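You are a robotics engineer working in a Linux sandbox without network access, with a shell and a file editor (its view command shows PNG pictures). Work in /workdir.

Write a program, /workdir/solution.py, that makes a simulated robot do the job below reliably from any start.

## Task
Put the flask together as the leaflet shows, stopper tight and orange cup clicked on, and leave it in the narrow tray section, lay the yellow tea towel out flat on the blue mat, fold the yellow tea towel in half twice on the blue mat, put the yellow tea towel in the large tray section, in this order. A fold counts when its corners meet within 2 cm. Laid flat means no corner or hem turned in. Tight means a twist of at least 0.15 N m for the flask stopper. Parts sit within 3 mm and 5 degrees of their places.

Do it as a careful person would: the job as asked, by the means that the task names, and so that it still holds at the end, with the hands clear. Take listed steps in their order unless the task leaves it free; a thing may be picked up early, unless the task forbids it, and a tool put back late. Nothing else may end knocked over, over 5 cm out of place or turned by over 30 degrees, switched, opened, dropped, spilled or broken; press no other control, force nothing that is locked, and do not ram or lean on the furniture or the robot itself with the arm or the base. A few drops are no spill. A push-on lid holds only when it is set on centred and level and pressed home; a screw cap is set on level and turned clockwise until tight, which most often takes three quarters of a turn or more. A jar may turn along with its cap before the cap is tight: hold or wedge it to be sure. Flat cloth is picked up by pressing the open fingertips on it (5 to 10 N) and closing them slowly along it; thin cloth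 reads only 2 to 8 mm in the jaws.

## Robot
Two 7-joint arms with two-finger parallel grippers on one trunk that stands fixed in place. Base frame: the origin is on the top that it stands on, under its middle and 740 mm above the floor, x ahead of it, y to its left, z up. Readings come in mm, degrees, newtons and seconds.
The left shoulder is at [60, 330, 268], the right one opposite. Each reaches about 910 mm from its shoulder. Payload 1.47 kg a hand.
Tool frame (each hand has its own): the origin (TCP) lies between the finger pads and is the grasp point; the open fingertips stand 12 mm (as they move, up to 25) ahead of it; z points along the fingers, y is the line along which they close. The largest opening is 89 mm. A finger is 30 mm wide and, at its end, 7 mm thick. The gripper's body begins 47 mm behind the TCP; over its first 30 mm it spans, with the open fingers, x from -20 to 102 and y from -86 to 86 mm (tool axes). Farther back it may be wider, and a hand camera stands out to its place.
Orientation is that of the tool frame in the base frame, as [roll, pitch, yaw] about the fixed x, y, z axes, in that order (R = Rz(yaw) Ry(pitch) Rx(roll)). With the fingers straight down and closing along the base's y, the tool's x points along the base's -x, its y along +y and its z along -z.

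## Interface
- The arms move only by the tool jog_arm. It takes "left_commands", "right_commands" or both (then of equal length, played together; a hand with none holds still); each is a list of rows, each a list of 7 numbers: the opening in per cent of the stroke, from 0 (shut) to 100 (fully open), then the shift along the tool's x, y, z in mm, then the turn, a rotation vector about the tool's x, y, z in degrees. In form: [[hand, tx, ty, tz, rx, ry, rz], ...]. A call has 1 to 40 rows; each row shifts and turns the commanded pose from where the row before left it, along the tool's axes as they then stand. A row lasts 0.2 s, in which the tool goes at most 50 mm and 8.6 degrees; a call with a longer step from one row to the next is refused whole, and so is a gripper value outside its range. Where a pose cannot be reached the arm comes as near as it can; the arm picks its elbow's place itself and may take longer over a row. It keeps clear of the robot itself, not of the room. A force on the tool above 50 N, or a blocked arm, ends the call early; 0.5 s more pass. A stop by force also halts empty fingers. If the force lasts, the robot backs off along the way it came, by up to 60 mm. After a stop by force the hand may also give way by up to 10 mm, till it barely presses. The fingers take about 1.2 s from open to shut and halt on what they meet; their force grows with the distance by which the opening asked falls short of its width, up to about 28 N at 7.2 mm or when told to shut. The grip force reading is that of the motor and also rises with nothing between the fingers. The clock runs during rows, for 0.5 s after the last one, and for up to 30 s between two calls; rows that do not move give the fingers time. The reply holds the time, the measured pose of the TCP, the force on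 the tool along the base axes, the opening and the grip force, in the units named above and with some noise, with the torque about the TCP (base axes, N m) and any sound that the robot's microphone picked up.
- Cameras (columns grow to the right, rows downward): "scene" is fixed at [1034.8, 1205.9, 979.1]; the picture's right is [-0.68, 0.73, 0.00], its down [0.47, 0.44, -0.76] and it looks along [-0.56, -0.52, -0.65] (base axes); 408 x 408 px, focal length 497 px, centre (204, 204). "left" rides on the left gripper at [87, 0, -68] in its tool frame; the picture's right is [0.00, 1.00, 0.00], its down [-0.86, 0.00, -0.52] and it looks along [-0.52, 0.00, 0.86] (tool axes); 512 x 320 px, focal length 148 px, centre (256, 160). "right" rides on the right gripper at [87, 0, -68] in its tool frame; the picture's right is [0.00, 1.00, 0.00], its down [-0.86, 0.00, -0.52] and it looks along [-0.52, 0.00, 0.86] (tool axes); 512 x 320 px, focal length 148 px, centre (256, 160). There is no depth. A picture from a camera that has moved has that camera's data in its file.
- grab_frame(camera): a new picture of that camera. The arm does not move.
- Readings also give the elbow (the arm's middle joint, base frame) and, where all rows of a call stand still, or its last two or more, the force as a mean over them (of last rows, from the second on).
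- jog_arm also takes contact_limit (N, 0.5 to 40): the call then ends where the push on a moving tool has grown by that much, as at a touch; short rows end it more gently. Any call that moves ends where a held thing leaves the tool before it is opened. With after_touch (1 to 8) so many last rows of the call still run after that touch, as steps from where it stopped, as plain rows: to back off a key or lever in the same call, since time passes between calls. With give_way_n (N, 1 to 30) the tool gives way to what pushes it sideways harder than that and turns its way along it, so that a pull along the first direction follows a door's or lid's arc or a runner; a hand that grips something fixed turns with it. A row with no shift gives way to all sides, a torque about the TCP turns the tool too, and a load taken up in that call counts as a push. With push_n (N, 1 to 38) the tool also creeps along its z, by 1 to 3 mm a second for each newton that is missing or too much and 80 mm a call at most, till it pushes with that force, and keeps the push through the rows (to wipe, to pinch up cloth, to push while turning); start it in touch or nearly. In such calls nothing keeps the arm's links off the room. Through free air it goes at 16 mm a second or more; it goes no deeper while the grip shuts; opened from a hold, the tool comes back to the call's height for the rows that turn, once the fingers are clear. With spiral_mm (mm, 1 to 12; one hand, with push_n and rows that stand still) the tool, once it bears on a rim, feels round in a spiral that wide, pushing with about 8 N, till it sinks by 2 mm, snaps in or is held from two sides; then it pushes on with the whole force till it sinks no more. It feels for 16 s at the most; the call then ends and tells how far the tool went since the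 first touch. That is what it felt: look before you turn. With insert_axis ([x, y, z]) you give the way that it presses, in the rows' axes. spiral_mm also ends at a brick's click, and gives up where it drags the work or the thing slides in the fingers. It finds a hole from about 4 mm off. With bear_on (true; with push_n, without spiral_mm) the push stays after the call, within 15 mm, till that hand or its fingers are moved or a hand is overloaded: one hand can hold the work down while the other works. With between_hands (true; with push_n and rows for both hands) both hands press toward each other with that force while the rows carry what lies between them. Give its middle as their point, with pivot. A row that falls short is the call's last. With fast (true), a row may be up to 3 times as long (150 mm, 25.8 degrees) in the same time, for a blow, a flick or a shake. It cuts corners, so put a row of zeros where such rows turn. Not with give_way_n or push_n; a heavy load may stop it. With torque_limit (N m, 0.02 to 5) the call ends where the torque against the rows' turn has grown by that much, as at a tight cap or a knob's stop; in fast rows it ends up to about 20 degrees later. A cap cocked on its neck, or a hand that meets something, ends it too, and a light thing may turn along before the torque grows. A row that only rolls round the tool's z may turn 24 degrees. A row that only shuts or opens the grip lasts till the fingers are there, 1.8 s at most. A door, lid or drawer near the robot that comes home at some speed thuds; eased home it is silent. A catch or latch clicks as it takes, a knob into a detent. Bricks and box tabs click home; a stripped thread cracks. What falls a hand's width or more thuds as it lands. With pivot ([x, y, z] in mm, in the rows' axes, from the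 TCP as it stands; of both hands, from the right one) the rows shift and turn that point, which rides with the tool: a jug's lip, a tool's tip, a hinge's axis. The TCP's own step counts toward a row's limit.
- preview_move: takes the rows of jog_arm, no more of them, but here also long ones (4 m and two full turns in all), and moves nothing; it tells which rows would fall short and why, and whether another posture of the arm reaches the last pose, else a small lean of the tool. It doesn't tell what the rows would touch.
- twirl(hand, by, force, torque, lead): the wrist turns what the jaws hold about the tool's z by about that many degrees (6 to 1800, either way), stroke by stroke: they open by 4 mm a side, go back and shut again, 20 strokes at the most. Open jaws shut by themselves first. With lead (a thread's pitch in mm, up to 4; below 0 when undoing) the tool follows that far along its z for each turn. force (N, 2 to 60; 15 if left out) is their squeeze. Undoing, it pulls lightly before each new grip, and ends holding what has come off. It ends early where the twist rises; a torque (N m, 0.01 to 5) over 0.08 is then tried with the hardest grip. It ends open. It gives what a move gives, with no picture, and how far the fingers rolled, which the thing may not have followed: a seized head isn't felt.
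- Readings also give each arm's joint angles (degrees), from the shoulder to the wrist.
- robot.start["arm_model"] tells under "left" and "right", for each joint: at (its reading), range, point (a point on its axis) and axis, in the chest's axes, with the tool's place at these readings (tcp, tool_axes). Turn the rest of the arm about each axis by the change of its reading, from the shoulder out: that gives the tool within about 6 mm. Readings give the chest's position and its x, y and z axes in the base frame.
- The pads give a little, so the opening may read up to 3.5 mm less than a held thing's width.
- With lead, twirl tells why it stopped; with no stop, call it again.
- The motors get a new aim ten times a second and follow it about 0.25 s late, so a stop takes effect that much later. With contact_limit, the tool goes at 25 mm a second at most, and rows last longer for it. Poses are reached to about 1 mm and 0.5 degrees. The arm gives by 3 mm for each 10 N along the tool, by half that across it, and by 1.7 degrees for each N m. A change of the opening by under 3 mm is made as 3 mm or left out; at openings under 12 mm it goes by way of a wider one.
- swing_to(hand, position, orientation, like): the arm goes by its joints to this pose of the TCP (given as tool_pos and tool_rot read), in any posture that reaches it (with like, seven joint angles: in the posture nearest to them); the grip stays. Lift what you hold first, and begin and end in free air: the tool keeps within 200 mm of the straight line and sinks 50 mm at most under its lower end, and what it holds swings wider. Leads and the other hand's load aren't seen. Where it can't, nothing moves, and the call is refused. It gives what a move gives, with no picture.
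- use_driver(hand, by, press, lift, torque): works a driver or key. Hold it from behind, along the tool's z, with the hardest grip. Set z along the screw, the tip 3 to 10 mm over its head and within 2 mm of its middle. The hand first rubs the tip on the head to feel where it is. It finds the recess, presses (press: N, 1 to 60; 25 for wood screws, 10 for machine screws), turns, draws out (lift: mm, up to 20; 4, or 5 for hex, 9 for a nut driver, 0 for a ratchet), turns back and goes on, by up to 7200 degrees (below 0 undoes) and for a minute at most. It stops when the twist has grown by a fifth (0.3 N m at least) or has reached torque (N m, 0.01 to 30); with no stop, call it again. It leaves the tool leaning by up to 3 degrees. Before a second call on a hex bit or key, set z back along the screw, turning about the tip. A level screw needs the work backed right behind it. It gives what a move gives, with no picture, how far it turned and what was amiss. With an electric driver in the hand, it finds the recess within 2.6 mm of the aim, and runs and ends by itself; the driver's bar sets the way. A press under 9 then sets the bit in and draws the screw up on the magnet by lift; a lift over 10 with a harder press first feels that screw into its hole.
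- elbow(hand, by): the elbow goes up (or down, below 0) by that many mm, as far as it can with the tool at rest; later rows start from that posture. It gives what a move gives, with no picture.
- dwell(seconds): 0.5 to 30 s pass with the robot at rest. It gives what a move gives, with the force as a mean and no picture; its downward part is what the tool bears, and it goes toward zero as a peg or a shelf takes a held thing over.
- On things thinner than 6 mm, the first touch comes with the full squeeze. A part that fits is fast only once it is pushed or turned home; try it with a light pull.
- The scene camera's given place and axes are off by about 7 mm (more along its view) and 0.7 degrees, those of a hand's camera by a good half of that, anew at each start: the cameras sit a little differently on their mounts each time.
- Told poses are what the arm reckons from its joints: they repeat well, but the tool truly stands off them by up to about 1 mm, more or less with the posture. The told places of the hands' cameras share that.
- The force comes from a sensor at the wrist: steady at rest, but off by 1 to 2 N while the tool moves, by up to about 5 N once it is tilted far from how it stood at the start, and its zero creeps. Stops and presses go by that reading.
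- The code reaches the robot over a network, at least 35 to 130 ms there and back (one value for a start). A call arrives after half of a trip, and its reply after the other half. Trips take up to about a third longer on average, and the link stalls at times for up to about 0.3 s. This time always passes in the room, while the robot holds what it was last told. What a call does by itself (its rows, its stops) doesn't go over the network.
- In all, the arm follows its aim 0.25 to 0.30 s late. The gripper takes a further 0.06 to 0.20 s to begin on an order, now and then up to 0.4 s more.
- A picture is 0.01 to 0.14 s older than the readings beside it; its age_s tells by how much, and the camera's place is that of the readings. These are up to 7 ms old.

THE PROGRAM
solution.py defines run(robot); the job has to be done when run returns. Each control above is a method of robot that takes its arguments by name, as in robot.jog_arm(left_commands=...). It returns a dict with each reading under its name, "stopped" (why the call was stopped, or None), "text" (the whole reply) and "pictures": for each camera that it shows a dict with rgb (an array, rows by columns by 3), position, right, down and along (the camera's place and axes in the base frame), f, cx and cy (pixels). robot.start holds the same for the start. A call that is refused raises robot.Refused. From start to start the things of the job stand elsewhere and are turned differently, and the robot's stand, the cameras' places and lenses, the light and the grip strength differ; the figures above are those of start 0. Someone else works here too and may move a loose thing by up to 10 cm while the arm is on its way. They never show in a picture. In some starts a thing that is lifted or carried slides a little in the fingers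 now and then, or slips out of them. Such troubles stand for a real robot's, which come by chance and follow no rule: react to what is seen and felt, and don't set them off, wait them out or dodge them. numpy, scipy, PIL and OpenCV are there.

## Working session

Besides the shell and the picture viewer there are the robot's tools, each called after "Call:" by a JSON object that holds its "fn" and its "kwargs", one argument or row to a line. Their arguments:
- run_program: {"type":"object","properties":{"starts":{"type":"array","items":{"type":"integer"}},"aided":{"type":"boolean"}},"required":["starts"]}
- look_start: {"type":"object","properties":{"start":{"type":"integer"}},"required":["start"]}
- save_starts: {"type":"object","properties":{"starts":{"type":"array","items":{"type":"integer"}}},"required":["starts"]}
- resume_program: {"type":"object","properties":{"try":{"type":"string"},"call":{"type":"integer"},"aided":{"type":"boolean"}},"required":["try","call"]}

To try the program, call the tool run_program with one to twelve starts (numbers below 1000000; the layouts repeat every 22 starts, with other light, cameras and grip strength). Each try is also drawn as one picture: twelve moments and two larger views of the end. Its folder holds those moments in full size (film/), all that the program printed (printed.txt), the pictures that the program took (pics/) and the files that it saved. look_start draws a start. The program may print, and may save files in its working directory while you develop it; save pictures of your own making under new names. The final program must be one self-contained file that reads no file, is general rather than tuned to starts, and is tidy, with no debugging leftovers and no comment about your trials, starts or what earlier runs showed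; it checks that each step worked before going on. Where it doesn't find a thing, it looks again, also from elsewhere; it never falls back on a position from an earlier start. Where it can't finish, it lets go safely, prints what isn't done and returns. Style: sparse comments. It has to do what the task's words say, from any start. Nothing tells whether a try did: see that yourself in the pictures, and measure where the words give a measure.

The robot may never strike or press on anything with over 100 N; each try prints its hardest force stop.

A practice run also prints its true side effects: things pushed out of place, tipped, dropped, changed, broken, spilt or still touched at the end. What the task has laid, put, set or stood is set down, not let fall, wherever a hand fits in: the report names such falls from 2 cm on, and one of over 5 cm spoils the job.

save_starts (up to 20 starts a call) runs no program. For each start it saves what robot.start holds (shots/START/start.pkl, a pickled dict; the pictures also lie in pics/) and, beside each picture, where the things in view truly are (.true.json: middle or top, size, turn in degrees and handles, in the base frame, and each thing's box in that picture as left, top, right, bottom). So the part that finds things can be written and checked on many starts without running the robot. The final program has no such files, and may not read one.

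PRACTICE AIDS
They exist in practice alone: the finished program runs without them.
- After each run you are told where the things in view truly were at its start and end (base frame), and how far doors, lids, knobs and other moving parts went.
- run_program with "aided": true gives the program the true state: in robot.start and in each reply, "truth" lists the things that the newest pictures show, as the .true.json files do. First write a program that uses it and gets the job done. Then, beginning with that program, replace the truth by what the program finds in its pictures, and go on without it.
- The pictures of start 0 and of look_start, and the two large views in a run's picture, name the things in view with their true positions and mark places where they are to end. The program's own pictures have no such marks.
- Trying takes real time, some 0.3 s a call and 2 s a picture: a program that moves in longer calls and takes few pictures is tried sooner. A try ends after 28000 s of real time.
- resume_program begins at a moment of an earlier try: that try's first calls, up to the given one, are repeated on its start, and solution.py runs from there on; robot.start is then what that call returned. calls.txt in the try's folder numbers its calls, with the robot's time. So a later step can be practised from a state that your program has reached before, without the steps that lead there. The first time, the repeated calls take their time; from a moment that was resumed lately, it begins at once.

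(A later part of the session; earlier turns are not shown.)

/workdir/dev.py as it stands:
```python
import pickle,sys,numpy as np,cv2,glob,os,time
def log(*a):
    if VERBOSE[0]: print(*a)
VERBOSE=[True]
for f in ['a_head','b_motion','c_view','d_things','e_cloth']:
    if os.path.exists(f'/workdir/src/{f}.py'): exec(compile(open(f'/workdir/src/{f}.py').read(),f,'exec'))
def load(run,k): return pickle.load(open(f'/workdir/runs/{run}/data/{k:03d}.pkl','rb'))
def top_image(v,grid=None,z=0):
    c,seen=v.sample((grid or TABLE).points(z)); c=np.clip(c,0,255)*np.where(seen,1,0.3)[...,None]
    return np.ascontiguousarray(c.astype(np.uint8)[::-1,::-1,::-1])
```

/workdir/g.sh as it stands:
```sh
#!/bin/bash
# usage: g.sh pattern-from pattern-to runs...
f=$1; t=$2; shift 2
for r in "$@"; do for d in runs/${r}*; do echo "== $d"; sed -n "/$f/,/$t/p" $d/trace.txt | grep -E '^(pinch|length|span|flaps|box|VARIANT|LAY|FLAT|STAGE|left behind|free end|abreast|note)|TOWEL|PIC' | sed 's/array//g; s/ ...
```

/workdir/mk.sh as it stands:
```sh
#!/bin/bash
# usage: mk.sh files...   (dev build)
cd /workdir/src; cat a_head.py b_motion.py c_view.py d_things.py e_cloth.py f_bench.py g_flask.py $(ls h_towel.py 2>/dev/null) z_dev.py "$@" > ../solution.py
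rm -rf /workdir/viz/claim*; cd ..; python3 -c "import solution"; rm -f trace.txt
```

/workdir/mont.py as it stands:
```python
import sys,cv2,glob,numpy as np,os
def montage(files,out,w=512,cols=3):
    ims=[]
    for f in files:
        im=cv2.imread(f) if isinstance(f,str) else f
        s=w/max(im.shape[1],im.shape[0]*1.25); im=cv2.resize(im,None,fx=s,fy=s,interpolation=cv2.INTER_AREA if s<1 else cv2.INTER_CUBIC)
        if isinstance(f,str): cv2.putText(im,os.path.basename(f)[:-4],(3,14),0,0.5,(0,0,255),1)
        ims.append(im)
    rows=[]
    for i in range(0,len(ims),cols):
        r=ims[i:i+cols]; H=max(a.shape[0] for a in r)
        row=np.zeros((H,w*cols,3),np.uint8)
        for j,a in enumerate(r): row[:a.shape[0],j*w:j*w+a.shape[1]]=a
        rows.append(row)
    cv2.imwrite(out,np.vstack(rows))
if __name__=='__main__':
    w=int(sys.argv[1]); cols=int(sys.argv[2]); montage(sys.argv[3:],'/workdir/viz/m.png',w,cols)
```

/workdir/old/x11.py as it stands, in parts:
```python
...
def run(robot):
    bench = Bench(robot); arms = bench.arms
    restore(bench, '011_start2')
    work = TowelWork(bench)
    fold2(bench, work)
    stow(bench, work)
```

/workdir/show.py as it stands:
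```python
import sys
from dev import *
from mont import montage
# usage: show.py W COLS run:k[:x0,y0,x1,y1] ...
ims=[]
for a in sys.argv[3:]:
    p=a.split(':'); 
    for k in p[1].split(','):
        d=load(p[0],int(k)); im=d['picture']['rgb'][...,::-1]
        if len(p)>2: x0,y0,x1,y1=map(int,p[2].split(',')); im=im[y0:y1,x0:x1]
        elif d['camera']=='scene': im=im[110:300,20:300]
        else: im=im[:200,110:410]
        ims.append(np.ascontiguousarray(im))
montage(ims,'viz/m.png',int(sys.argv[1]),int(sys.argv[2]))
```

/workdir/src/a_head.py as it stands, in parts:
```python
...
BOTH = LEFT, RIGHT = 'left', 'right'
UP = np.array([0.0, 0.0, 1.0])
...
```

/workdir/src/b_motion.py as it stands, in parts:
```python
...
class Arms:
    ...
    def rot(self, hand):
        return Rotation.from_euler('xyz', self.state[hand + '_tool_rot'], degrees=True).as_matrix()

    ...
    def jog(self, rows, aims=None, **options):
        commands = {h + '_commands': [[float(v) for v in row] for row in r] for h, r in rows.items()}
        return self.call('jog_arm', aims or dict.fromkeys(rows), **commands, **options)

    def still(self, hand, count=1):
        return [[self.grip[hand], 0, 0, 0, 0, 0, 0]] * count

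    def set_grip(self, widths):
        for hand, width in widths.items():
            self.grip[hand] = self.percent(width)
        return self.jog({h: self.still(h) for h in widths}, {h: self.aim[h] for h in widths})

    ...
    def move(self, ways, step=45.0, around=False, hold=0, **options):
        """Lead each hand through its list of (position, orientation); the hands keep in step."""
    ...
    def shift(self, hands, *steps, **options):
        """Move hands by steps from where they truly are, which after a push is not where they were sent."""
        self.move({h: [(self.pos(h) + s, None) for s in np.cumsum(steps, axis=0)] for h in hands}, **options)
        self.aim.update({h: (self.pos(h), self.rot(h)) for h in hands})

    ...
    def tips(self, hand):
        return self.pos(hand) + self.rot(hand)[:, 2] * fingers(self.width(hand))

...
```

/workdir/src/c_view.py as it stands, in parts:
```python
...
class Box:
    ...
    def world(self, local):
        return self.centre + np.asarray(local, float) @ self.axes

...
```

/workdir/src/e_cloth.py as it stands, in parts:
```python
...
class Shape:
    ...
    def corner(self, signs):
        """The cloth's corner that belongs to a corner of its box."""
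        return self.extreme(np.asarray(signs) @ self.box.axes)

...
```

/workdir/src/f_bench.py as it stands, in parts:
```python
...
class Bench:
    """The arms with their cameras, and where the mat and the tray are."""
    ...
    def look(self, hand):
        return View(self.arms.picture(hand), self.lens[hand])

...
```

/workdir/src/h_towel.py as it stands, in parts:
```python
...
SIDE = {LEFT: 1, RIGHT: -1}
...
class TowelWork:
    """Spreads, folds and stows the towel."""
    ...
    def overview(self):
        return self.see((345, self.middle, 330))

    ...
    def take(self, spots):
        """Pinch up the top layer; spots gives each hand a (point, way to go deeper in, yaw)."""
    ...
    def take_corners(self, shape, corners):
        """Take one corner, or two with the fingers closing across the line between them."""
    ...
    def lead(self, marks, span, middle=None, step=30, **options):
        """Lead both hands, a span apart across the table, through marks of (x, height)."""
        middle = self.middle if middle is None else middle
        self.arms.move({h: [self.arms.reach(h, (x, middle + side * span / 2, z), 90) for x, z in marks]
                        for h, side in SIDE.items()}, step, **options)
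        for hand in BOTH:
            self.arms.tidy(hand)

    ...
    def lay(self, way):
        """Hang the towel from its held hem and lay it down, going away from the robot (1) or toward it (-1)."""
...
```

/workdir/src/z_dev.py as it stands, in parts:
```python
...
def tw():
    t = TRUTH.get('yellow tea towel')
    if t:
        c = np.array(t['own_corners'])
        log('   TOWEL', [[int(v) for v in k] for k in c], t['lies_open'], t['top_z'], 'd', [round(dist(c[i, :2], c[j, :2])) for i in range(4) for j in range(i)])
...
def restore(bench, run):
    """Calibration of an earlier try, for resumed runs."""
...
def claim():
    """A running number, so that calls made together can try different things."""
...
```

```bash
cd /workdir; python3 show.py 400 4 035_start13:31:150,20,362,200 035_start18:32:150,20,362,200 035_start19:38:150,20,362,200 035_start14:37:150,20,362,200 035_start13:33:100,20,340,170 035_start18:34:100,20,340,170 035_start19:39:150,20,362,150 035_start14:39:100,20,340,170 035_start13:42 035_start18:45 035_start19:49 035_start17:43; for s in 14 15 16; do ./g.sh 'STAGE spread' 'STAGE fold1' 035_start$s | grep -B5 FLAT | grep -E 'TOWEL|box|LAY'; done
```

```text
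LAY -1
P37 TOWEL 169 126 5 450 133 9 438 570 2 155 554 7 0.98 17.0 d 281 519 437 428 514 283
box 302 347 297 449 2 1.02 3 10 9 9
LAY -1
P48 TOWEL 157 550 6 450 549 5 451 118 2 167 122 2 0.97 17.0 d 293 523 431 428 512 284
box 307 336 302 450 2 1.02 7 5 12 10
LAY -1
P39 TOWEL 452 113 2 173 115 2 173 551 2 452 551 2 0.95 17.0 d 279 519 436 438 518 279
box 311 331 290 450 0 1.00 4 6 8 8
```

View /workdir/viz/m.png

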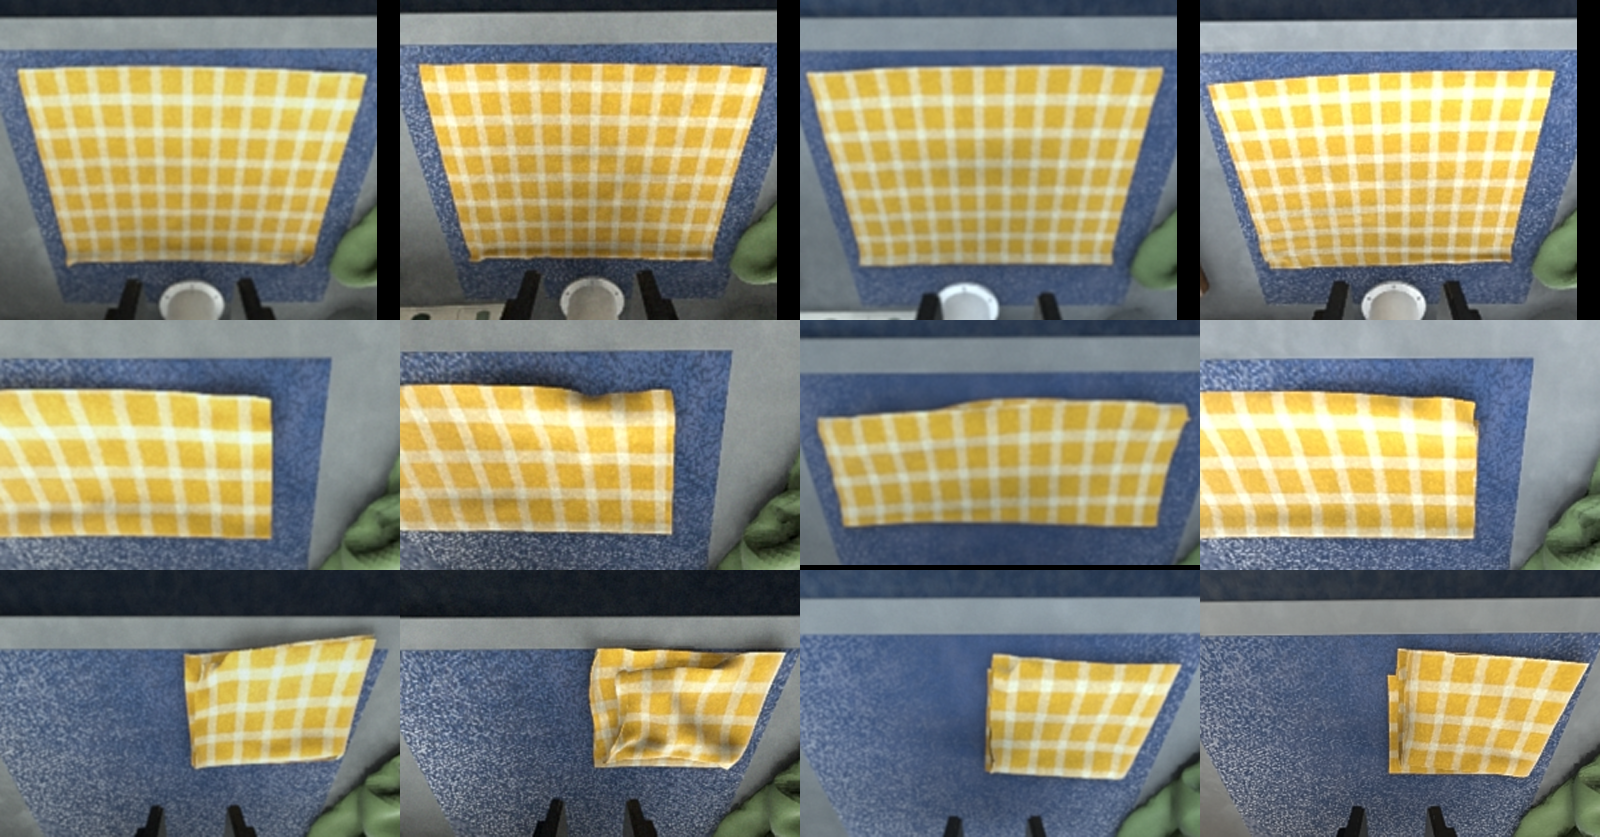

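```bash
cd /workdir; ./g.sh 'STAGE spread' 'STAGE fold1' 035_start{12,20,21} | grep -vE '^(pinch|span)' | sed 's/ d .*//' | awk '/^(box|LAY|length|flaps)/{printf " | %s", $0; next} {printf "\n%s", $0}' | sed 's/ TOWEL//' | cut -c1-175
```

```text
== runs/035_start12
STAGE spread
P33 358 311 2 261 276 2 333 340 49 401 507 2 0.28 56.0 | box 310 376 192 268 0 0.31 28 61 45 7
P34 374 290 2 255 288 12 343 501 4 489 544 1 0.31 61.0 | box 358 419 154 358 -28 0.33 31 40 31 19 | length 332.34 c2@83 c1@66
P35 235 467 16 282 430 15 362 241 2 405 260 11 0.31 54.0 | box 285 404 132 377 29 0.34 11 39 6 27 | length 378.34 c0@114 c2@44
P36 333 260 10 373 187 2 332 463 7 255 519 2 0.3 49.0 | box 266 361 160 410 8 0.35 47 21 12 63 | length 420.78 c3@72 c1@28
P37 370 359 26 250 483 26 359 205 22 403 185 13 0.35 44.0 | box 272 343 191 416 34 0.39 75 100 33 28 | length 417.26 c1@80 c3@5
P38 339 163 9 488 135 1 321 365 12 188 534 13 0.39 34.0 | box 310 315 168 508 44 0.42 60 105 48 10 | length 511.26 c3@12 c1@3
P39 429 203 7 200 56 2 381 421 4 211 562 1 0.56 26.0 | box 302 308 252 508 0 0.62 14 16 102 133 | flaps 382 420 226 411 'c2@1' 428 198 426 273 'c0@5' | LAY 1
P40 503 76 -28 245 83 8 269 519 2 508 501 -41 0.87 17.0 | box 379 294 274 446 -2 0.90 6 14 4 22 | LAY -1
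P41 451 67 2 156 75 7 160 497 14 452 504 2 0.98 17.0 | box 303 285 310 442 0 1.04 7 4 7 7 | LAY 1
P42 517 75 -27 246 68 8 243 505 3 513 500 -24 0.92 10.0 | box 376 284 281 446 -1 0.95 6 5 9 8 | LAY -1
P43 418 52 7 165 72 2 169 499 2 451 484 2 0.91 29.0 | box 298 276 292 450 -3 0.99 6 20 15 10 | LAY 1
P44 514 74 -25 247 59 6 232 492 2 510 497 -15 0.93 8.0 | box 372 278 288 448 0 0.97 13 8 13 6 | LAY -1
P45 436 58 8 150 70 7 165 495 2 453 491 2 0.98 17.0 | box 298 277 307 446 -2 1.03 9 25 9 8 | LAY 1
P46 520 76 -24 251 60 12 230 495 2 510 499 -15 0.93 14.0 | box 372 279 290 446 1 0.97 11 6 16 6 | LAY -1
P47 448 59 8 171 65 2 170 495 2 451 495 2 0.97 17.0 | box 308 277 296 446 0 1.01 11 14 8 8 | LAY 1
P48 516 74 -23 247 61 10 231 496 4 509 500 -15 0.93 11.0 | box 373 281 290 446 1 0.98 8 5 15 6 | LAY -1
P49 436 53 7 150 69 6 164 496 2 453 491 2 0.98 16.0 | box 299 276 304 448 -2 1.03 9 25 8 8 | LAY 1
P50 523 74 -23 249 61 11 229 496 2 509 503 -14 0.94 13.0 | box 375 282 290 446 2 0.97 7 5 15 6 | LAY -1
P51 435 52 11 156 69 9 165 493 2 454 489 2 0.95 16.0 | box 302 274 300 448 -2 1.00 8 19 8 8 | LAY 1
P52 522 73 -24 248 61 9 231 497 7 510 504 -14 0.93 10.0 | box 375 283 290 447 2 0.97 5 4 15 6 | LAY -1
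== runs/035_start20
STAGE spread
P34 301 397 2 241 341 2 296 432 42 291 579 2 0.29 52.0 | box 278 445 189 287 14 0.32 33 52 64 20
P35 356 194 3 401 170 2 417 460 7 236 560 14 0.53 36.0 | box 301 373 225 431 -1 0.58 52 9 17 89 | length 462.80 c3@42 c1@5
P36 431 388 2 234 575 5 358 254 2 428 135 13 0.41 37.0 | box 337 357 195 479 10 0.44 64 15 26 117 | length 495.74 c1@13 c3@5
P37 423 460 4 204 609 4 358 220 2 222 112 17 0.55 36.0 | box 294 362 255 522 0 0.61 34 11 128 115 | flaps 422 460 286 413 'c0@1' 358 222 436 186 'c2@2' | LAY 1
P38 348 333 2 490 539 1 512 118 -11 315 85 2 0.41 33.0 | box 399 314 228 457 1 0.42 17 150 22 7
P39 338 400 18 238 575 31 372 254 10 395 206 11 0.47 47.0 | box 255 382 226 455 40 0.51 73 132 33 12 | length 465.12 c1@69 c3@4
P40 233 323 25 249 576 26 442 271 2 211 105 21 0.49 30.0 | box 219 344 300 415 33 0.54 5 174 19 5 | flaps 442 270 391 298 'c2@1' | LAY 1
P41 267 417 7 534 508 -14 509 126 -23 247 122 12 0.82 19.0 | box 382 322 292 412 0 0.83 7 35 21 11 | LAY -1
P42 169 455 20 448 511 5 450 148 2 163 163 16 0.84 29.0 | box 304 342 308 398 1 0.89 7 18 11 9 | LAY 1
P43 246 419 4 516 496 -11 507 120 -13 232 124 14 0.86 23.0 | box 369 320 298 410 1 0.89 7 31 10 3 | LAY -1
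P44 170 456 18 454 498 3 451 149 2 165 168 15 0.85 23.0 | box 303 343 306 394 0 0.9 16 18 6 4 | LAY 1
P45 252 446 8 511 485 -17 508 142 -15 235 154 12 0.82 22.0 | box 374 336 289 390 -1 0.85 7 20 8 10 | LAY -1
P46 171 456 25 453 489 4 452 147 2 164 166 16 0.84 25.0 | box 304 339 308 396 1 0.88 11 17 10 8 | LAY 1
P47 253 438 8 506 492 -22 508 144 -13 235 155 12 0.81 20.0 | box 373 338 286 391 -1 0.84 6 21 5 10 | LAY -1
P48 168 445 19 445 490 4 448 151 2 163 170 17 0.82 22.0 | box 300 344 308 396 0 0.87 11 24 8 7 | LAY 1
P49 254 435 9 505 492 -22 512 147 -20 247 149 13 0.79 20.0 | box 379 334 285 388 1 0.81 8 17 11 7 | LAY -1
P50 184 451 28 453 480 3 447 139 2 164 166 16 0.82 28.0 | box 310 330 305 384 -1 0.87 11 12 12 5 | LAY 1
P51 249 441 11 506 473 -17 508 151 -13 233 160 12 0.81 16.0 | box 374 338 292 378 -1 0.83 6 12 9 14 | LAY -1
P52 181 442 30 437 469 6 451 148 2 165 169 16 0.81 30.0 | box 306 333 307 378 1 0.86 11 10 10 7 | LAY 1
== runs/035_start21
STAGE spread
P34 332 346 2 266 285 2 205 333 10 284 527 2 0.3 55.0 | box 295 395 206 267 -34 0.32 48 11 39 79
P35 408 255 2 369 178 2 315 389 7 263 581 4 0.41 31.0 | box 286 389 169 448 31 0.46 7 72 32 17 | length 458.0 c3@57 c1@42
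P36 391 508 2 243 543 7 398 250 2 372 195 2 0.48 43.0 | box 298 395 214 441 8 0.53 23 33 50 77 | length 441.31 c1@66 c3@113
P37 394 206 6 368 235 3 336 534 8 278 496 39 0.37 42.0 | box 286 396 159 421 13 0.41 55 19 11 50 | length 435.66 c3@128 c0@2
P38 224 530 54 289 381 4 395 179 11 296 211 2 0.35 54.0 | box 282 371 165 451 35 0.37 44 86 37 12 | length 458.17 c0@65 c2@3
P39 417 165 2 305 287 16 181 590 28 257 413 2 0.42 28.0 | box 309 390 148 497 27 0.44 47 27 35 45 | length 498.12 c2@13 c0@1
P40 209 95 2 388 275 2 228 611 13 403 442 5 0.5 31.0 | box 299 358 205 530 -1 0.53 8 7 120 125 | flaps 402 446 262 404 'c3@4' | LAY 1
P41 547 134 -20 275 137 24 247 560 2 511 540 -27 0.88 24.0 | box 381 349 283 446 4 0.90 12 21 6 27 | LAY -1
P42 437 103 9 158 132 14 176 552 2 450 537 6 0.93 17.0 | box 304 330 288 452 -2 0.97 15 8 5 13 | LAY 1
P43 513 124 -25 251 126 13 247 560 2 519 546 -22 0.92 13.0 | box 375 341 276 448 0 0.94 7 11 8 16 | LAY -1
P44 453 121 9 170 126 13 178 554 2 444 553 15 0.95 17.0 | box 312 339 292 446 0 0.99 13 8 6 11 | LAY 1
P45 515 119 -25 250 119 13 244 554 2 519 543 -22 0.93 13.0 | box 376 336 276 448 0 0.95 4 6 10 14 | LAY -1
P46 454 116 10 170 121 12 177 549 2 444 549 14 0.96 17.0 | box 311 335 294 446 0 1.00 14 8 6 11 | LAY 1
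P47 516 119 -24 249 121 12 248 557 2 520 545 -25 0.92 12.0 | box 375 339 276 448 0 0.95 4 12 8 15 | LAY -1
P48 453 121 10 170 124 12 174 551 2 444 555 15 0.96 16.0 | box 310 339 292 446 0 1.00 14 7 4 8 | LAY 1
P49 518 120 -24 250 119 13 247 554 2 520 546 -23 0.93 13.0 | box 375 336 276 450 0 0.95 7 14 9 13 | LAY -1
P50 451 119 11 168 126 12 174 554 2 445 553 14 0.95 16.0 | box 311 339 290 446 0 0.99 13 7 4 8 | LAY 1
P51 514 119 -23 247 121 12 247 557 2 519 545 -22 0.93 12.0 | box 375 338 277 450 0 0.95 7 13 9 15 | LAY -1
P52 451 117 10 169 123 12 173 551 2 441 552 15 0.95 17.0 | box 310 336 293 446 0 1.00 13 9 6 10 | LAY 1
P53 511 117 -25 250 118 13 247 554 2 519 542 -22 0.93 13.0 | box 375 336 276 450 0 0.94 5 8 9 15 | LAY -1
```

```bash
cd /workdir; python3 show.py 520 3 035_start21:50,51:150,10,362,190 035_start12:49,50:150,10,362,190 035_start20:41,42:150,10,362,190; ./g.sh 'STAGE spread' 'STAGE fold1' 035_start{12,20,21} | grep -E '^(span|pinch|==)' | tail -n +1 | awk '/==/{n=0} {n++; if(n==1||(n>14&&n<22)) print}' | cut -c1-120
```

```text
== runs/035_start12
pinch L 262 486 24 2.3 'c2@27' R 260 84 24 0.0 'c1@20'
pinch R 266 90 23 2.9 'c1@29'
span 381.17 407.16 True 2.3 2.9
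pinch L 430 464 24 2.3 'c3@28' R 396 69 27 2.9 'c0@27'
span 381.76 406.75 True 2.3 2.9
pinch L 252 474 27 2.3 'c2@27' R 262 78 23 2.3 'c1@24'
span 380.88 400.78 True 2.3 2.3
== runs/035_start20
span 309.38 333.68 True 3.7 2.2
pinch L 428 520 26 10.0 'c1@21' R 431 171 22 2.2 'c2@29'
span 334.14 394.72 True 10.0 2.2
pinch L 242 465 27 3.7 'c0@45' R 248 136 23 2.2 'c3@20'
span 313.43 332.33 True 3.7 2.2
pinch L 432 519 25 4.1 'c1@29' R 432 169 22 2.2 'c2@27'
span 334.65 354.65 True 4.1 2.2
== runs/035_start21
pinch L 266 538 25 2.3 'c2@28' R 262 143 22 9.9 'c1@19'
span 380.60 403.55 True 2.3 9.9
pinch L 428 537 24 2.8 'c3@22' R 433 139 24 2.8 'c0@26'
span 382.77 403.07 True 2.8 2.8
pinch L 263 537 24 2.3 'c2@25' R 261 135 23 10.3 'c1@19'
span 386.67 409.18 True 2.3 10.3
pinch L 427 532 24 3.2 'c3@23' R 433 135 23 3.7 'c0@28'
```

View /workdir/viz/m.png

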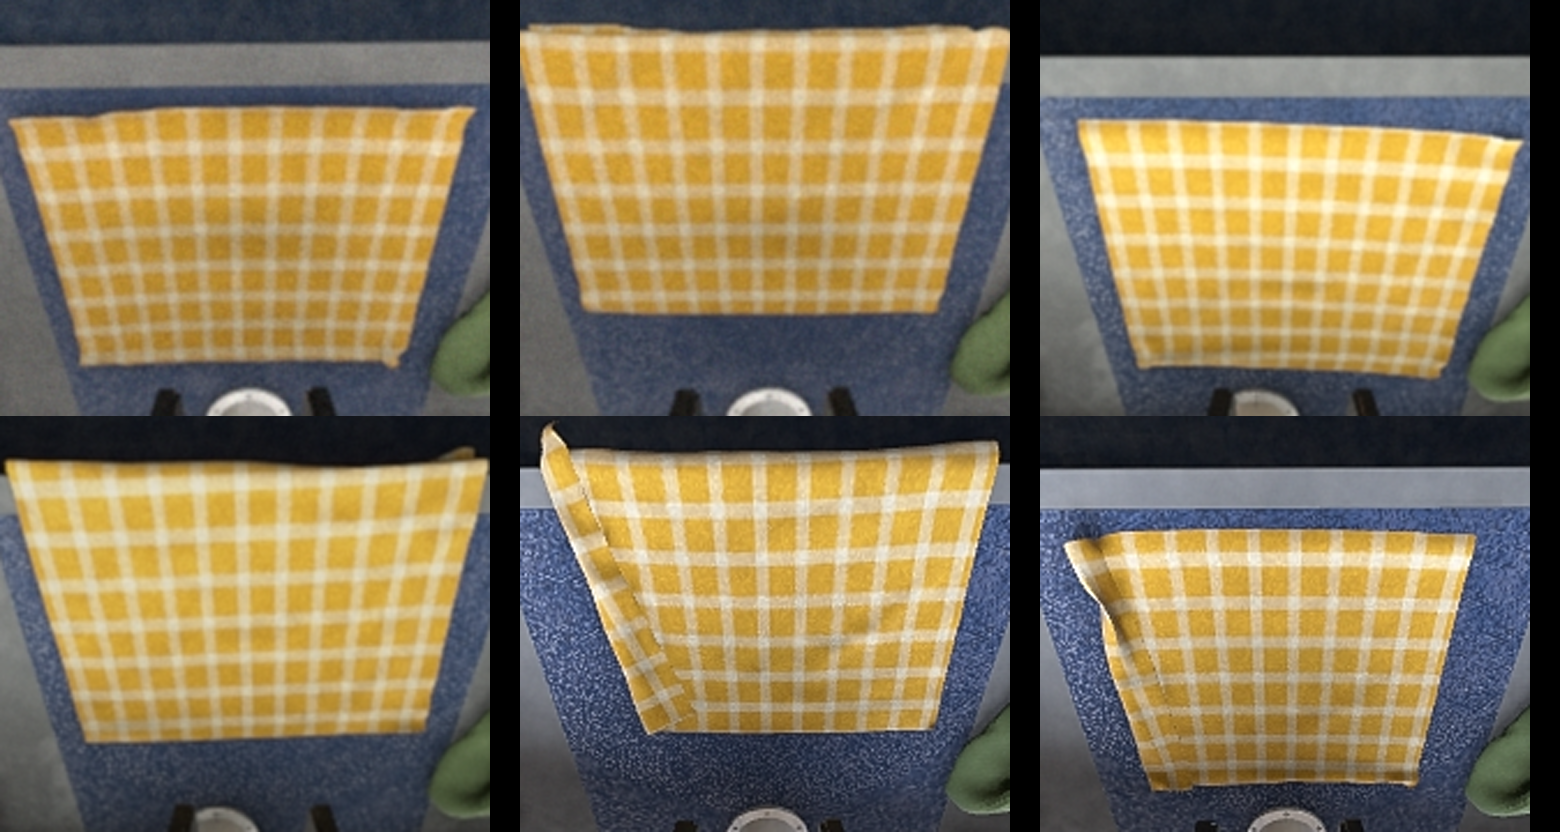

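```bash
cd /workdir
cat > src/x1.py <<'E'

def run(robot):
    bench = Bench(robot); arms = bench.arms
    restore(bench, '011_start2')
    v = claim()
    work = TowelWork(bench)
    plain = work.release
    def release(hands, away=(0, 0), opening=40):
        def low(z):
            arms.move({h: [(arms.aim[h][0] + UP * (z - arms.tips(h)[2]), None)] for h in hands}, 10, hold=1)
        if v == 1:
            arms.set_grip(dict.fromkeys(hands, 40))
            low(5)
            arms.shift(hands, (-55, 0, 0), step=8)
        if v == 2:
            low(5)
            arms.jog({h: arms.still(h, 3) for h in hands}, push_n=2)
            rows = {}
            for h in hands:
                x, y, _ = arms.rot(h).T @ np.array([-22, 0, 0]) / 4
                rows[h] = [[g, x, y, 0, 0, 0, 0] for g in (14, 26, 38, 50)]
                arms.grip[h] = 50
            arms.jog(rows, push_n=2)
        plain(hands, (0, 0) if v else away, 44 if v else opening)
    shape = work.overview()
    work.take_corners(shape, {h: shape.corner((-1, side)) for h, side in SIDE.items()})
    work.release = release
    work.lay(-1)
    work.release = plain
    box = work.overview().box
    work.take({h: (box.world((0, side * (box.size[1] / 2 - 22))), -side * box.axes[1], 90 + box.yaw) for h, side in SIDE.items()})
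    span = work.span()
    work.lead([(box.centre[0], 160)], span, box.centre[1], step=25, hold=2)
    bench.look('scene'); tw()
    work.lead([(work.far + 73, 160)], span + 4, step=25, hold=10)
    bench.look('scene'); tw()
    work.lead([(work.far + x, z) for x, z in [(73, 90), (-17, 55), (-119, 20), (-162, 8)]], span + 4, step=20)
    work.release(BOTH, (-15, 0), opening=30)
    work.overview()
E
./mk.sh x1.py
```

```text
(no output)
```

Call:
{"fn": "resume_program", "kwargs": {
  "try": "011_start2",
  "call": 61,
  "aided": true
}}

```text
start 2: the program ran to its end; ended at 195 s after 42 calls; force stops 0; side effects: none; picture: runs/036_start2/film.png
truly, at the start (base frame, mm): narrow tray section top [130.0, 823.0, 6.0], turned 86.0 degrees; flask body middle [106.0, 649.0, 68.0], turned -89.0 degrees; tea strainer middle [500.0, 694.0, 21.0], turned 52.0 degrees; white cup middle [308.0, 642.0, 20.0], turned 81.0 degrees; flask stopper middle [429.0, 644.0, 16.0], turned 40.0 degrees; orange cup middle [199.0, 641.0, 26.0], turned -113.0 degrees; yellow tea towel middle [230.0, 400.0, 20.0], its own corners [[256.0, 375.0, 2.0], [186.0, 320.0, 2.0], [237.0, 408.0, 27.0], [278.0, 554.0, 2.0]], 26% lying open; blue mat top [267.0, 327.0, 1.0], turned 90.0 degrees; large tray section top [299.0, 812.0, 6.0], turned 86.0 degrees; flask leaflet middle [-73.0, 646.0, 133.0], turned 91.0 degrees; picnic tray middle [257.0, 815.0, 14.0], turned 86.0 degrees; green shorts middle [281.0, -72.0, 30.0], its own corners (two of the hem, then the upper outer ends) [[232.0, -30.0, 1.0], [252.0, -138.0, 1.0], [270.0, -158.0, 35.0], [178.0, -68.0, 2.0]], the middle of its top edge [308.0, -154.0, 49.0], 23% lying open
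truly, at the end (base frame, mm): narrow tray section top [130.0, 823.0, 6.0], turned 86.0 degrees; flask body middle [106.0, 649.0, 68.0], turned -89.0 degrees; tea strainer middle [500.0, 694.0, 21.0], turned 52.0 degrees; white cup middle [308.0, 642.0, 20.0], turned 81.0 degrees; flask stopper middle [429.0, 644.0, 16.0], turned 40.0 degrees; orange cup middle [199.0, 641.0, 26.0], turned -113.0 degrees; yellow tea towel middle [373.0, 337.0, 3.0], its own corners [[444.0, 120.0, 7.0], [438.0, 118.0, 2.0], [438.0, 555.0, 8.0], [442.0, 553.0, 10.0]], 50% lying open; blue mat top [267.0, 327.0, 1.0], turned 90.0 degrees; large tray section top [299.0, 812.0, 6.0], turned 86.0 degrees; green shorts middle [281.0, -72.0, 30.0], its own corners (two of the hem, then the upper outer ends) [[232.0, -30.0, 1.0], [252.0, -138.0, 1.0], [270.0, -158.0, 35.0], [178.0, -68.0, 2.0]], the middle of its top edge [308.0, -154.0, 49.0], 23% lying open; folded beige shorts middle [286.0, -433.0, 24.0], turned 91.0 degrees; folded blue shorts middle [294.0, -430.0, 8.0], turned 89.0 degrees
```

Call:
{"fn": "resume_program", "kwargs": {
  "try": "011_start2",
  "call": 61,
  "aided": true
}}

```text
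start 2: the program ran to its end; ended at 211 s after 46 calls; force stops 0; side effects: none; picture: runs/037_start2/film.png
truly, at the start (base frame, mm): narrow tray section top [130.0, 823.0, 6.0], turned 86.0 degrees; flask body middle [106.0, 649.0, 68.0], turned -89.0 degrees; tea strainer middle [500.0, 694.0, 21.0], turned 52.0 degrees; white cup middle [308.0, 642.0, 20.0], turned 81.0 degrees; flask stopper middle [429.0, 644.0, 16.0], turned 40.0 degrees; orange cup middle [199.0, 641.0, 26.0], turned -113.0 degrees; yellow tea towel middle [230.0, 400.0, 20.0], its own corners [[256.0, 375.0, 2.0], [186.0, 320.0, 2.0], [237.0, 408.0, 27.0], [278.0, 554.0, 2.0]], 26% lying open; blue mat top [267.0, 327.0, 1.0], turned 90.0 degrees; large tray section top [299.0, 812.0, 6.0], turned 86.0 degrees; flask leaflet middle [-73.0, 646.0, 133.0], turned 91.0 degrees; picnic tray middle [257.0, 815.0, 14.0], turned 86.0 degrees; green shorts middle [281.0, -72.0, 30.0], its own corners (two of the hem, then the upper outer ends) [[232.0, -30.0, 1.0], [252.0, -138.0, 1.0], [270.0, -158.0, 35.0], [178.0, -68.0, 2.0]], the middle of its top edge [308.0, -154.0, 49.0], 23% lying open
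truly, at the end (base frame, mm): narrow tray section top [130.0, 823.0, 6.0], turned 86.0 degrees; flask body middle [108.0, 650.0, 68.0], turned -87.0 degrees; tea strainer middle [500.0, 694.0, 21.0], turned 52.0 degrees; white cup middle [308.0, 642.0, 20.0], turned 81.0 degrees; flask stopper middle [429.0, 644.0, 16.0], turned 40.0 degrees; orange cup middle [199.0, 641.0, 26.0], turned -113.0 degrees; yellow tea towel middle [373.0, 335.0, 3.0], its own corners [[442.0, 122.0, 7.0], [439.0, 110.0, 2.0], [446.0, 547.0, 16.0], [426.0, 555.0, 7.0]], 53% lying open; blue mat top [267.0, 327.0, 1.0], turned 90.0 degrees; large tray section top [299.0, 812.0, 6.0], turned 86.0 degrees; green shorts middle [281.0, -72.0, 30.0], its own corners (two of the hem, then the upper outer ends) [[232.0, -30.0, 1.0], [252.0, -138.0, 1.0], [270.0, -158.0, 35.0], [178.0, -68.0, 2.0]], the middle of its top edge [308.0, -154.0, 49.0], 23% lying open; folded beige shorts middle [286.0, -433.0, 24.0], turned 91.0 degrees; folded blue shorts middle [294.0, -430.0, 8.0], turned 89.0 degrees
```

Call:
{"fn": "resume_program", "kwargs": {
  "try": "011_start2",
  "call": 61,
  "aided": true
}}

```text
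start 2: the program ran to its end; ended at 200 s after 46 calls; force stops 0; side effects: none; picture: runs/038_start2/film.png
truly, at the start (base frame, mm): narrow tray section top [130.0, 823.0, 6.0], turned 86.0 degrees; flask body middle [106.0, 649.0, 68.0], turned -89.0 degrees; tea strainer middle [500.0, 694.0, 21.0], turned 52.0 degrees; white cup middle [308.0, 642.0, 20.0], turned 81.0 degrees; flask stopper middle [429.0, 644.0, 16.0], turned 40.0 degrees; orange cup middle [199.0, 641.0, 26.0], turned -113.0 degrees; yellow tea towel middle [230.0, 400.0, 20.0], its own corners [[256.0, 375.0, 2.0], [186.0, 320.0, 2.0], [237.0, 408.0, 27.0], [278.0, 554.0, 2.0]], 26% lying open; blue mat top [267.0, 327.0, 1.0], turned 90.0 degrees; large tray section top [299.0, 812.0, 6.0], turned 86.0 degrees; flask leaflet middle [-73.0, 646.0, 133.0], turned 91.0 degrees; picnic tray middle [257.0, 815.0, 14.0], turned 86.0 degrees; green shorts middle [281.0, -72.0, 30.0], its own corners (two of the hem, then the upper outer ends) [[232.0, -30.0, 1.0], [252.0, -138.0, 1.0], [270.0, -158.0, 35.0], [178.0, -68.0, 2.0]], the middle of its top edge [308.0, -154.0, 49.0], 23% lying open
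truly, at the end (base frame, mm): narrow tray section top [130.0, 823.0, 6.0], turned 86.0 degrees; flask body middle [106.0, 649.0, 68.0], turned -89.0 degrees; tea strainer middle [500.0, 694.0, 21.0], turned 52.0 degrees; white cup middle [308.0, 642.0, 20.0], turned 81.0 degrees; flask stopper middle [429.0, 644.0, 16.0], turned 40.0 degrees; orange cup middle [199.0, 641.0, 26.0], turned -113.0 degrees; yellow tea towel middle [373.0, 336.0, 3.0], its own corners [[442.0, 123.0, 7.0], [434.0, 110.0, 2.0], [444.0, 546.0, 15.0], [428.0, 557.0, 6.0]], 52% lying open; blue mat top [267.0, 327.0, 1.0], turned 90.0 degrees; large tray section top [299.0, 812.0, 6.0], turned 86.0 degrees; green shorts middle [281.0, -72.0, 30.0], its own corners (two of the hem, then the upper outer ends) [[232.0, -30.0, 1.0], [252.0, -138.0, 1.0], [270.0, -158.0, 35.0], [178.0, -68.0, 2.0]], the middle of its top edge [308.0, -154.0, 49.0], 23% lying open; folded beige shorts middle [286.0, -433.0, 24.0], turned 91.0 degrees; folded blue shorts middle [294.0, -430.0, 8.0], turned 89.0 degrees
```

```bash
cd /workdir; ./g.sh VARIANT XXX 036 037 038
```

```text
== runs/036_start2
VARIANT 0 04:31:23
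P1 TOWEL 457 113 14 167 134 11 230 544 2 471 517 3 0.9 25.0 d 291 487 415 404 489 243
box 322 341 300 447 -4 0.94 4 27 1 31
pinch L 233 539 23 2.4 'c2@5' R 181 151 24 2.0 'c1@21'
span 377.38 404.46 True 2.4 2.0
P2 TOWEL 454 130 4 160 121 14 157 549 2 434 564 7 0.99 17.0 d 294 514 428 434 521 277
box 296 341 305 447 2 1.03 3 15 6 8
pinch L 291 542 24 2.4 'c2@134' R 302 140 23 2.4 'c1@142'
P3 TOWEL 297 125 26 278 127 30 293 559 35 304 558 26 0.11 174.0 d 19 434 432 433 432 11
P4 TOWEL 552 120 25 532 120 28 545 554 33 554 553 25 0.09 173.0 d 20 434 434 433 434 9
P5 TOWEL 444 120 7 438 118 2 438 555 8 442 553 10 0.5 15.0 d 6 435 437 433 435 4
box 369 336 158 452 0 0.54 1 3 10 8
== runs/037_start2
VARIANT 1 04:35:21
P1 TOWEL 457 113 14 167 134 11 230 544 2 471 517 3 0.9 25.0 d 291 487 415 404 489 243
box 322 341 300 447 -4 0.94 3 27 1 31
pinch L 233 540 23 2.4 'c2@4' R 180 149 23 1.5 'c1@20'
span 379.04 408.70 True 2.4 1.5
P2 TOWEL 464 137 4 168 121 10 164 550 2 430 572 6 0.98 17.0 d 296 510 429 436 522 267
box 302 346 304 448 3 1.03 3 15 6 11
pinch L 293 548 24 2.4 'c2@128' R 311 145 22 2.4 'c1@145'
P3 TOWEL 294 131 26 279 124 30 314 557 17 316 563 42 0.11 174.0 d 17 426 434 433 441 6
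P4 TOWEL 548 121 25 531 113 28 554 547 17 557 554 42 0.09 174.0 d 19 426 435 433 442 8
P5 TOWEL 442 122 7 439 110 2 446 547 16 426 555 7 0.53 16.0 d 12 425 437 433 445 22
box 373 334 166 451 -1 0.55 2 3 14 11
== runs/038_start2
VARIANT 2 04:39:58
P1 TOWEL 457 113 14 167 134 11 230 544 2 471 517 3 0.9 25.0 d 291 487 415 404 489 243
box 322 341 300 446 -4 0.94 3 28 1 31
pinch L 232 538 24 2.4 'c2@6' R 180 150 23 2.0 'c1@20'
span 377.27 402.68 True 2.4 2.0
P2 TOWEL 466 142 4 174 121 11 164 553 3 432 574 6 0.98 17.0 d 293 510 432 433 521 269
box 303 347 302 449 3 1.03 3 13 8 9
pinch L 292 549 24 2.4 'c2@127' R 314 145 23 2.4 'c1@142'
P3 TOWEL 298 134 25 278 125 33 310 557 22 310 566 41 0.11 174.0 d 22 423 433 432 442 9
P4 TOWEL 545 123 25 528 113 31 545 545 22 545 555 41 0.08 173.0 d 20 422 432 432 442 10
P5 TOWEL 442 123 7 434 110 2 444 546 15 428 557 6 0.52 16.0 d 15 423 436 434 447 19
box 373 335 166 452 -1 0.55 4 4 15 15
```

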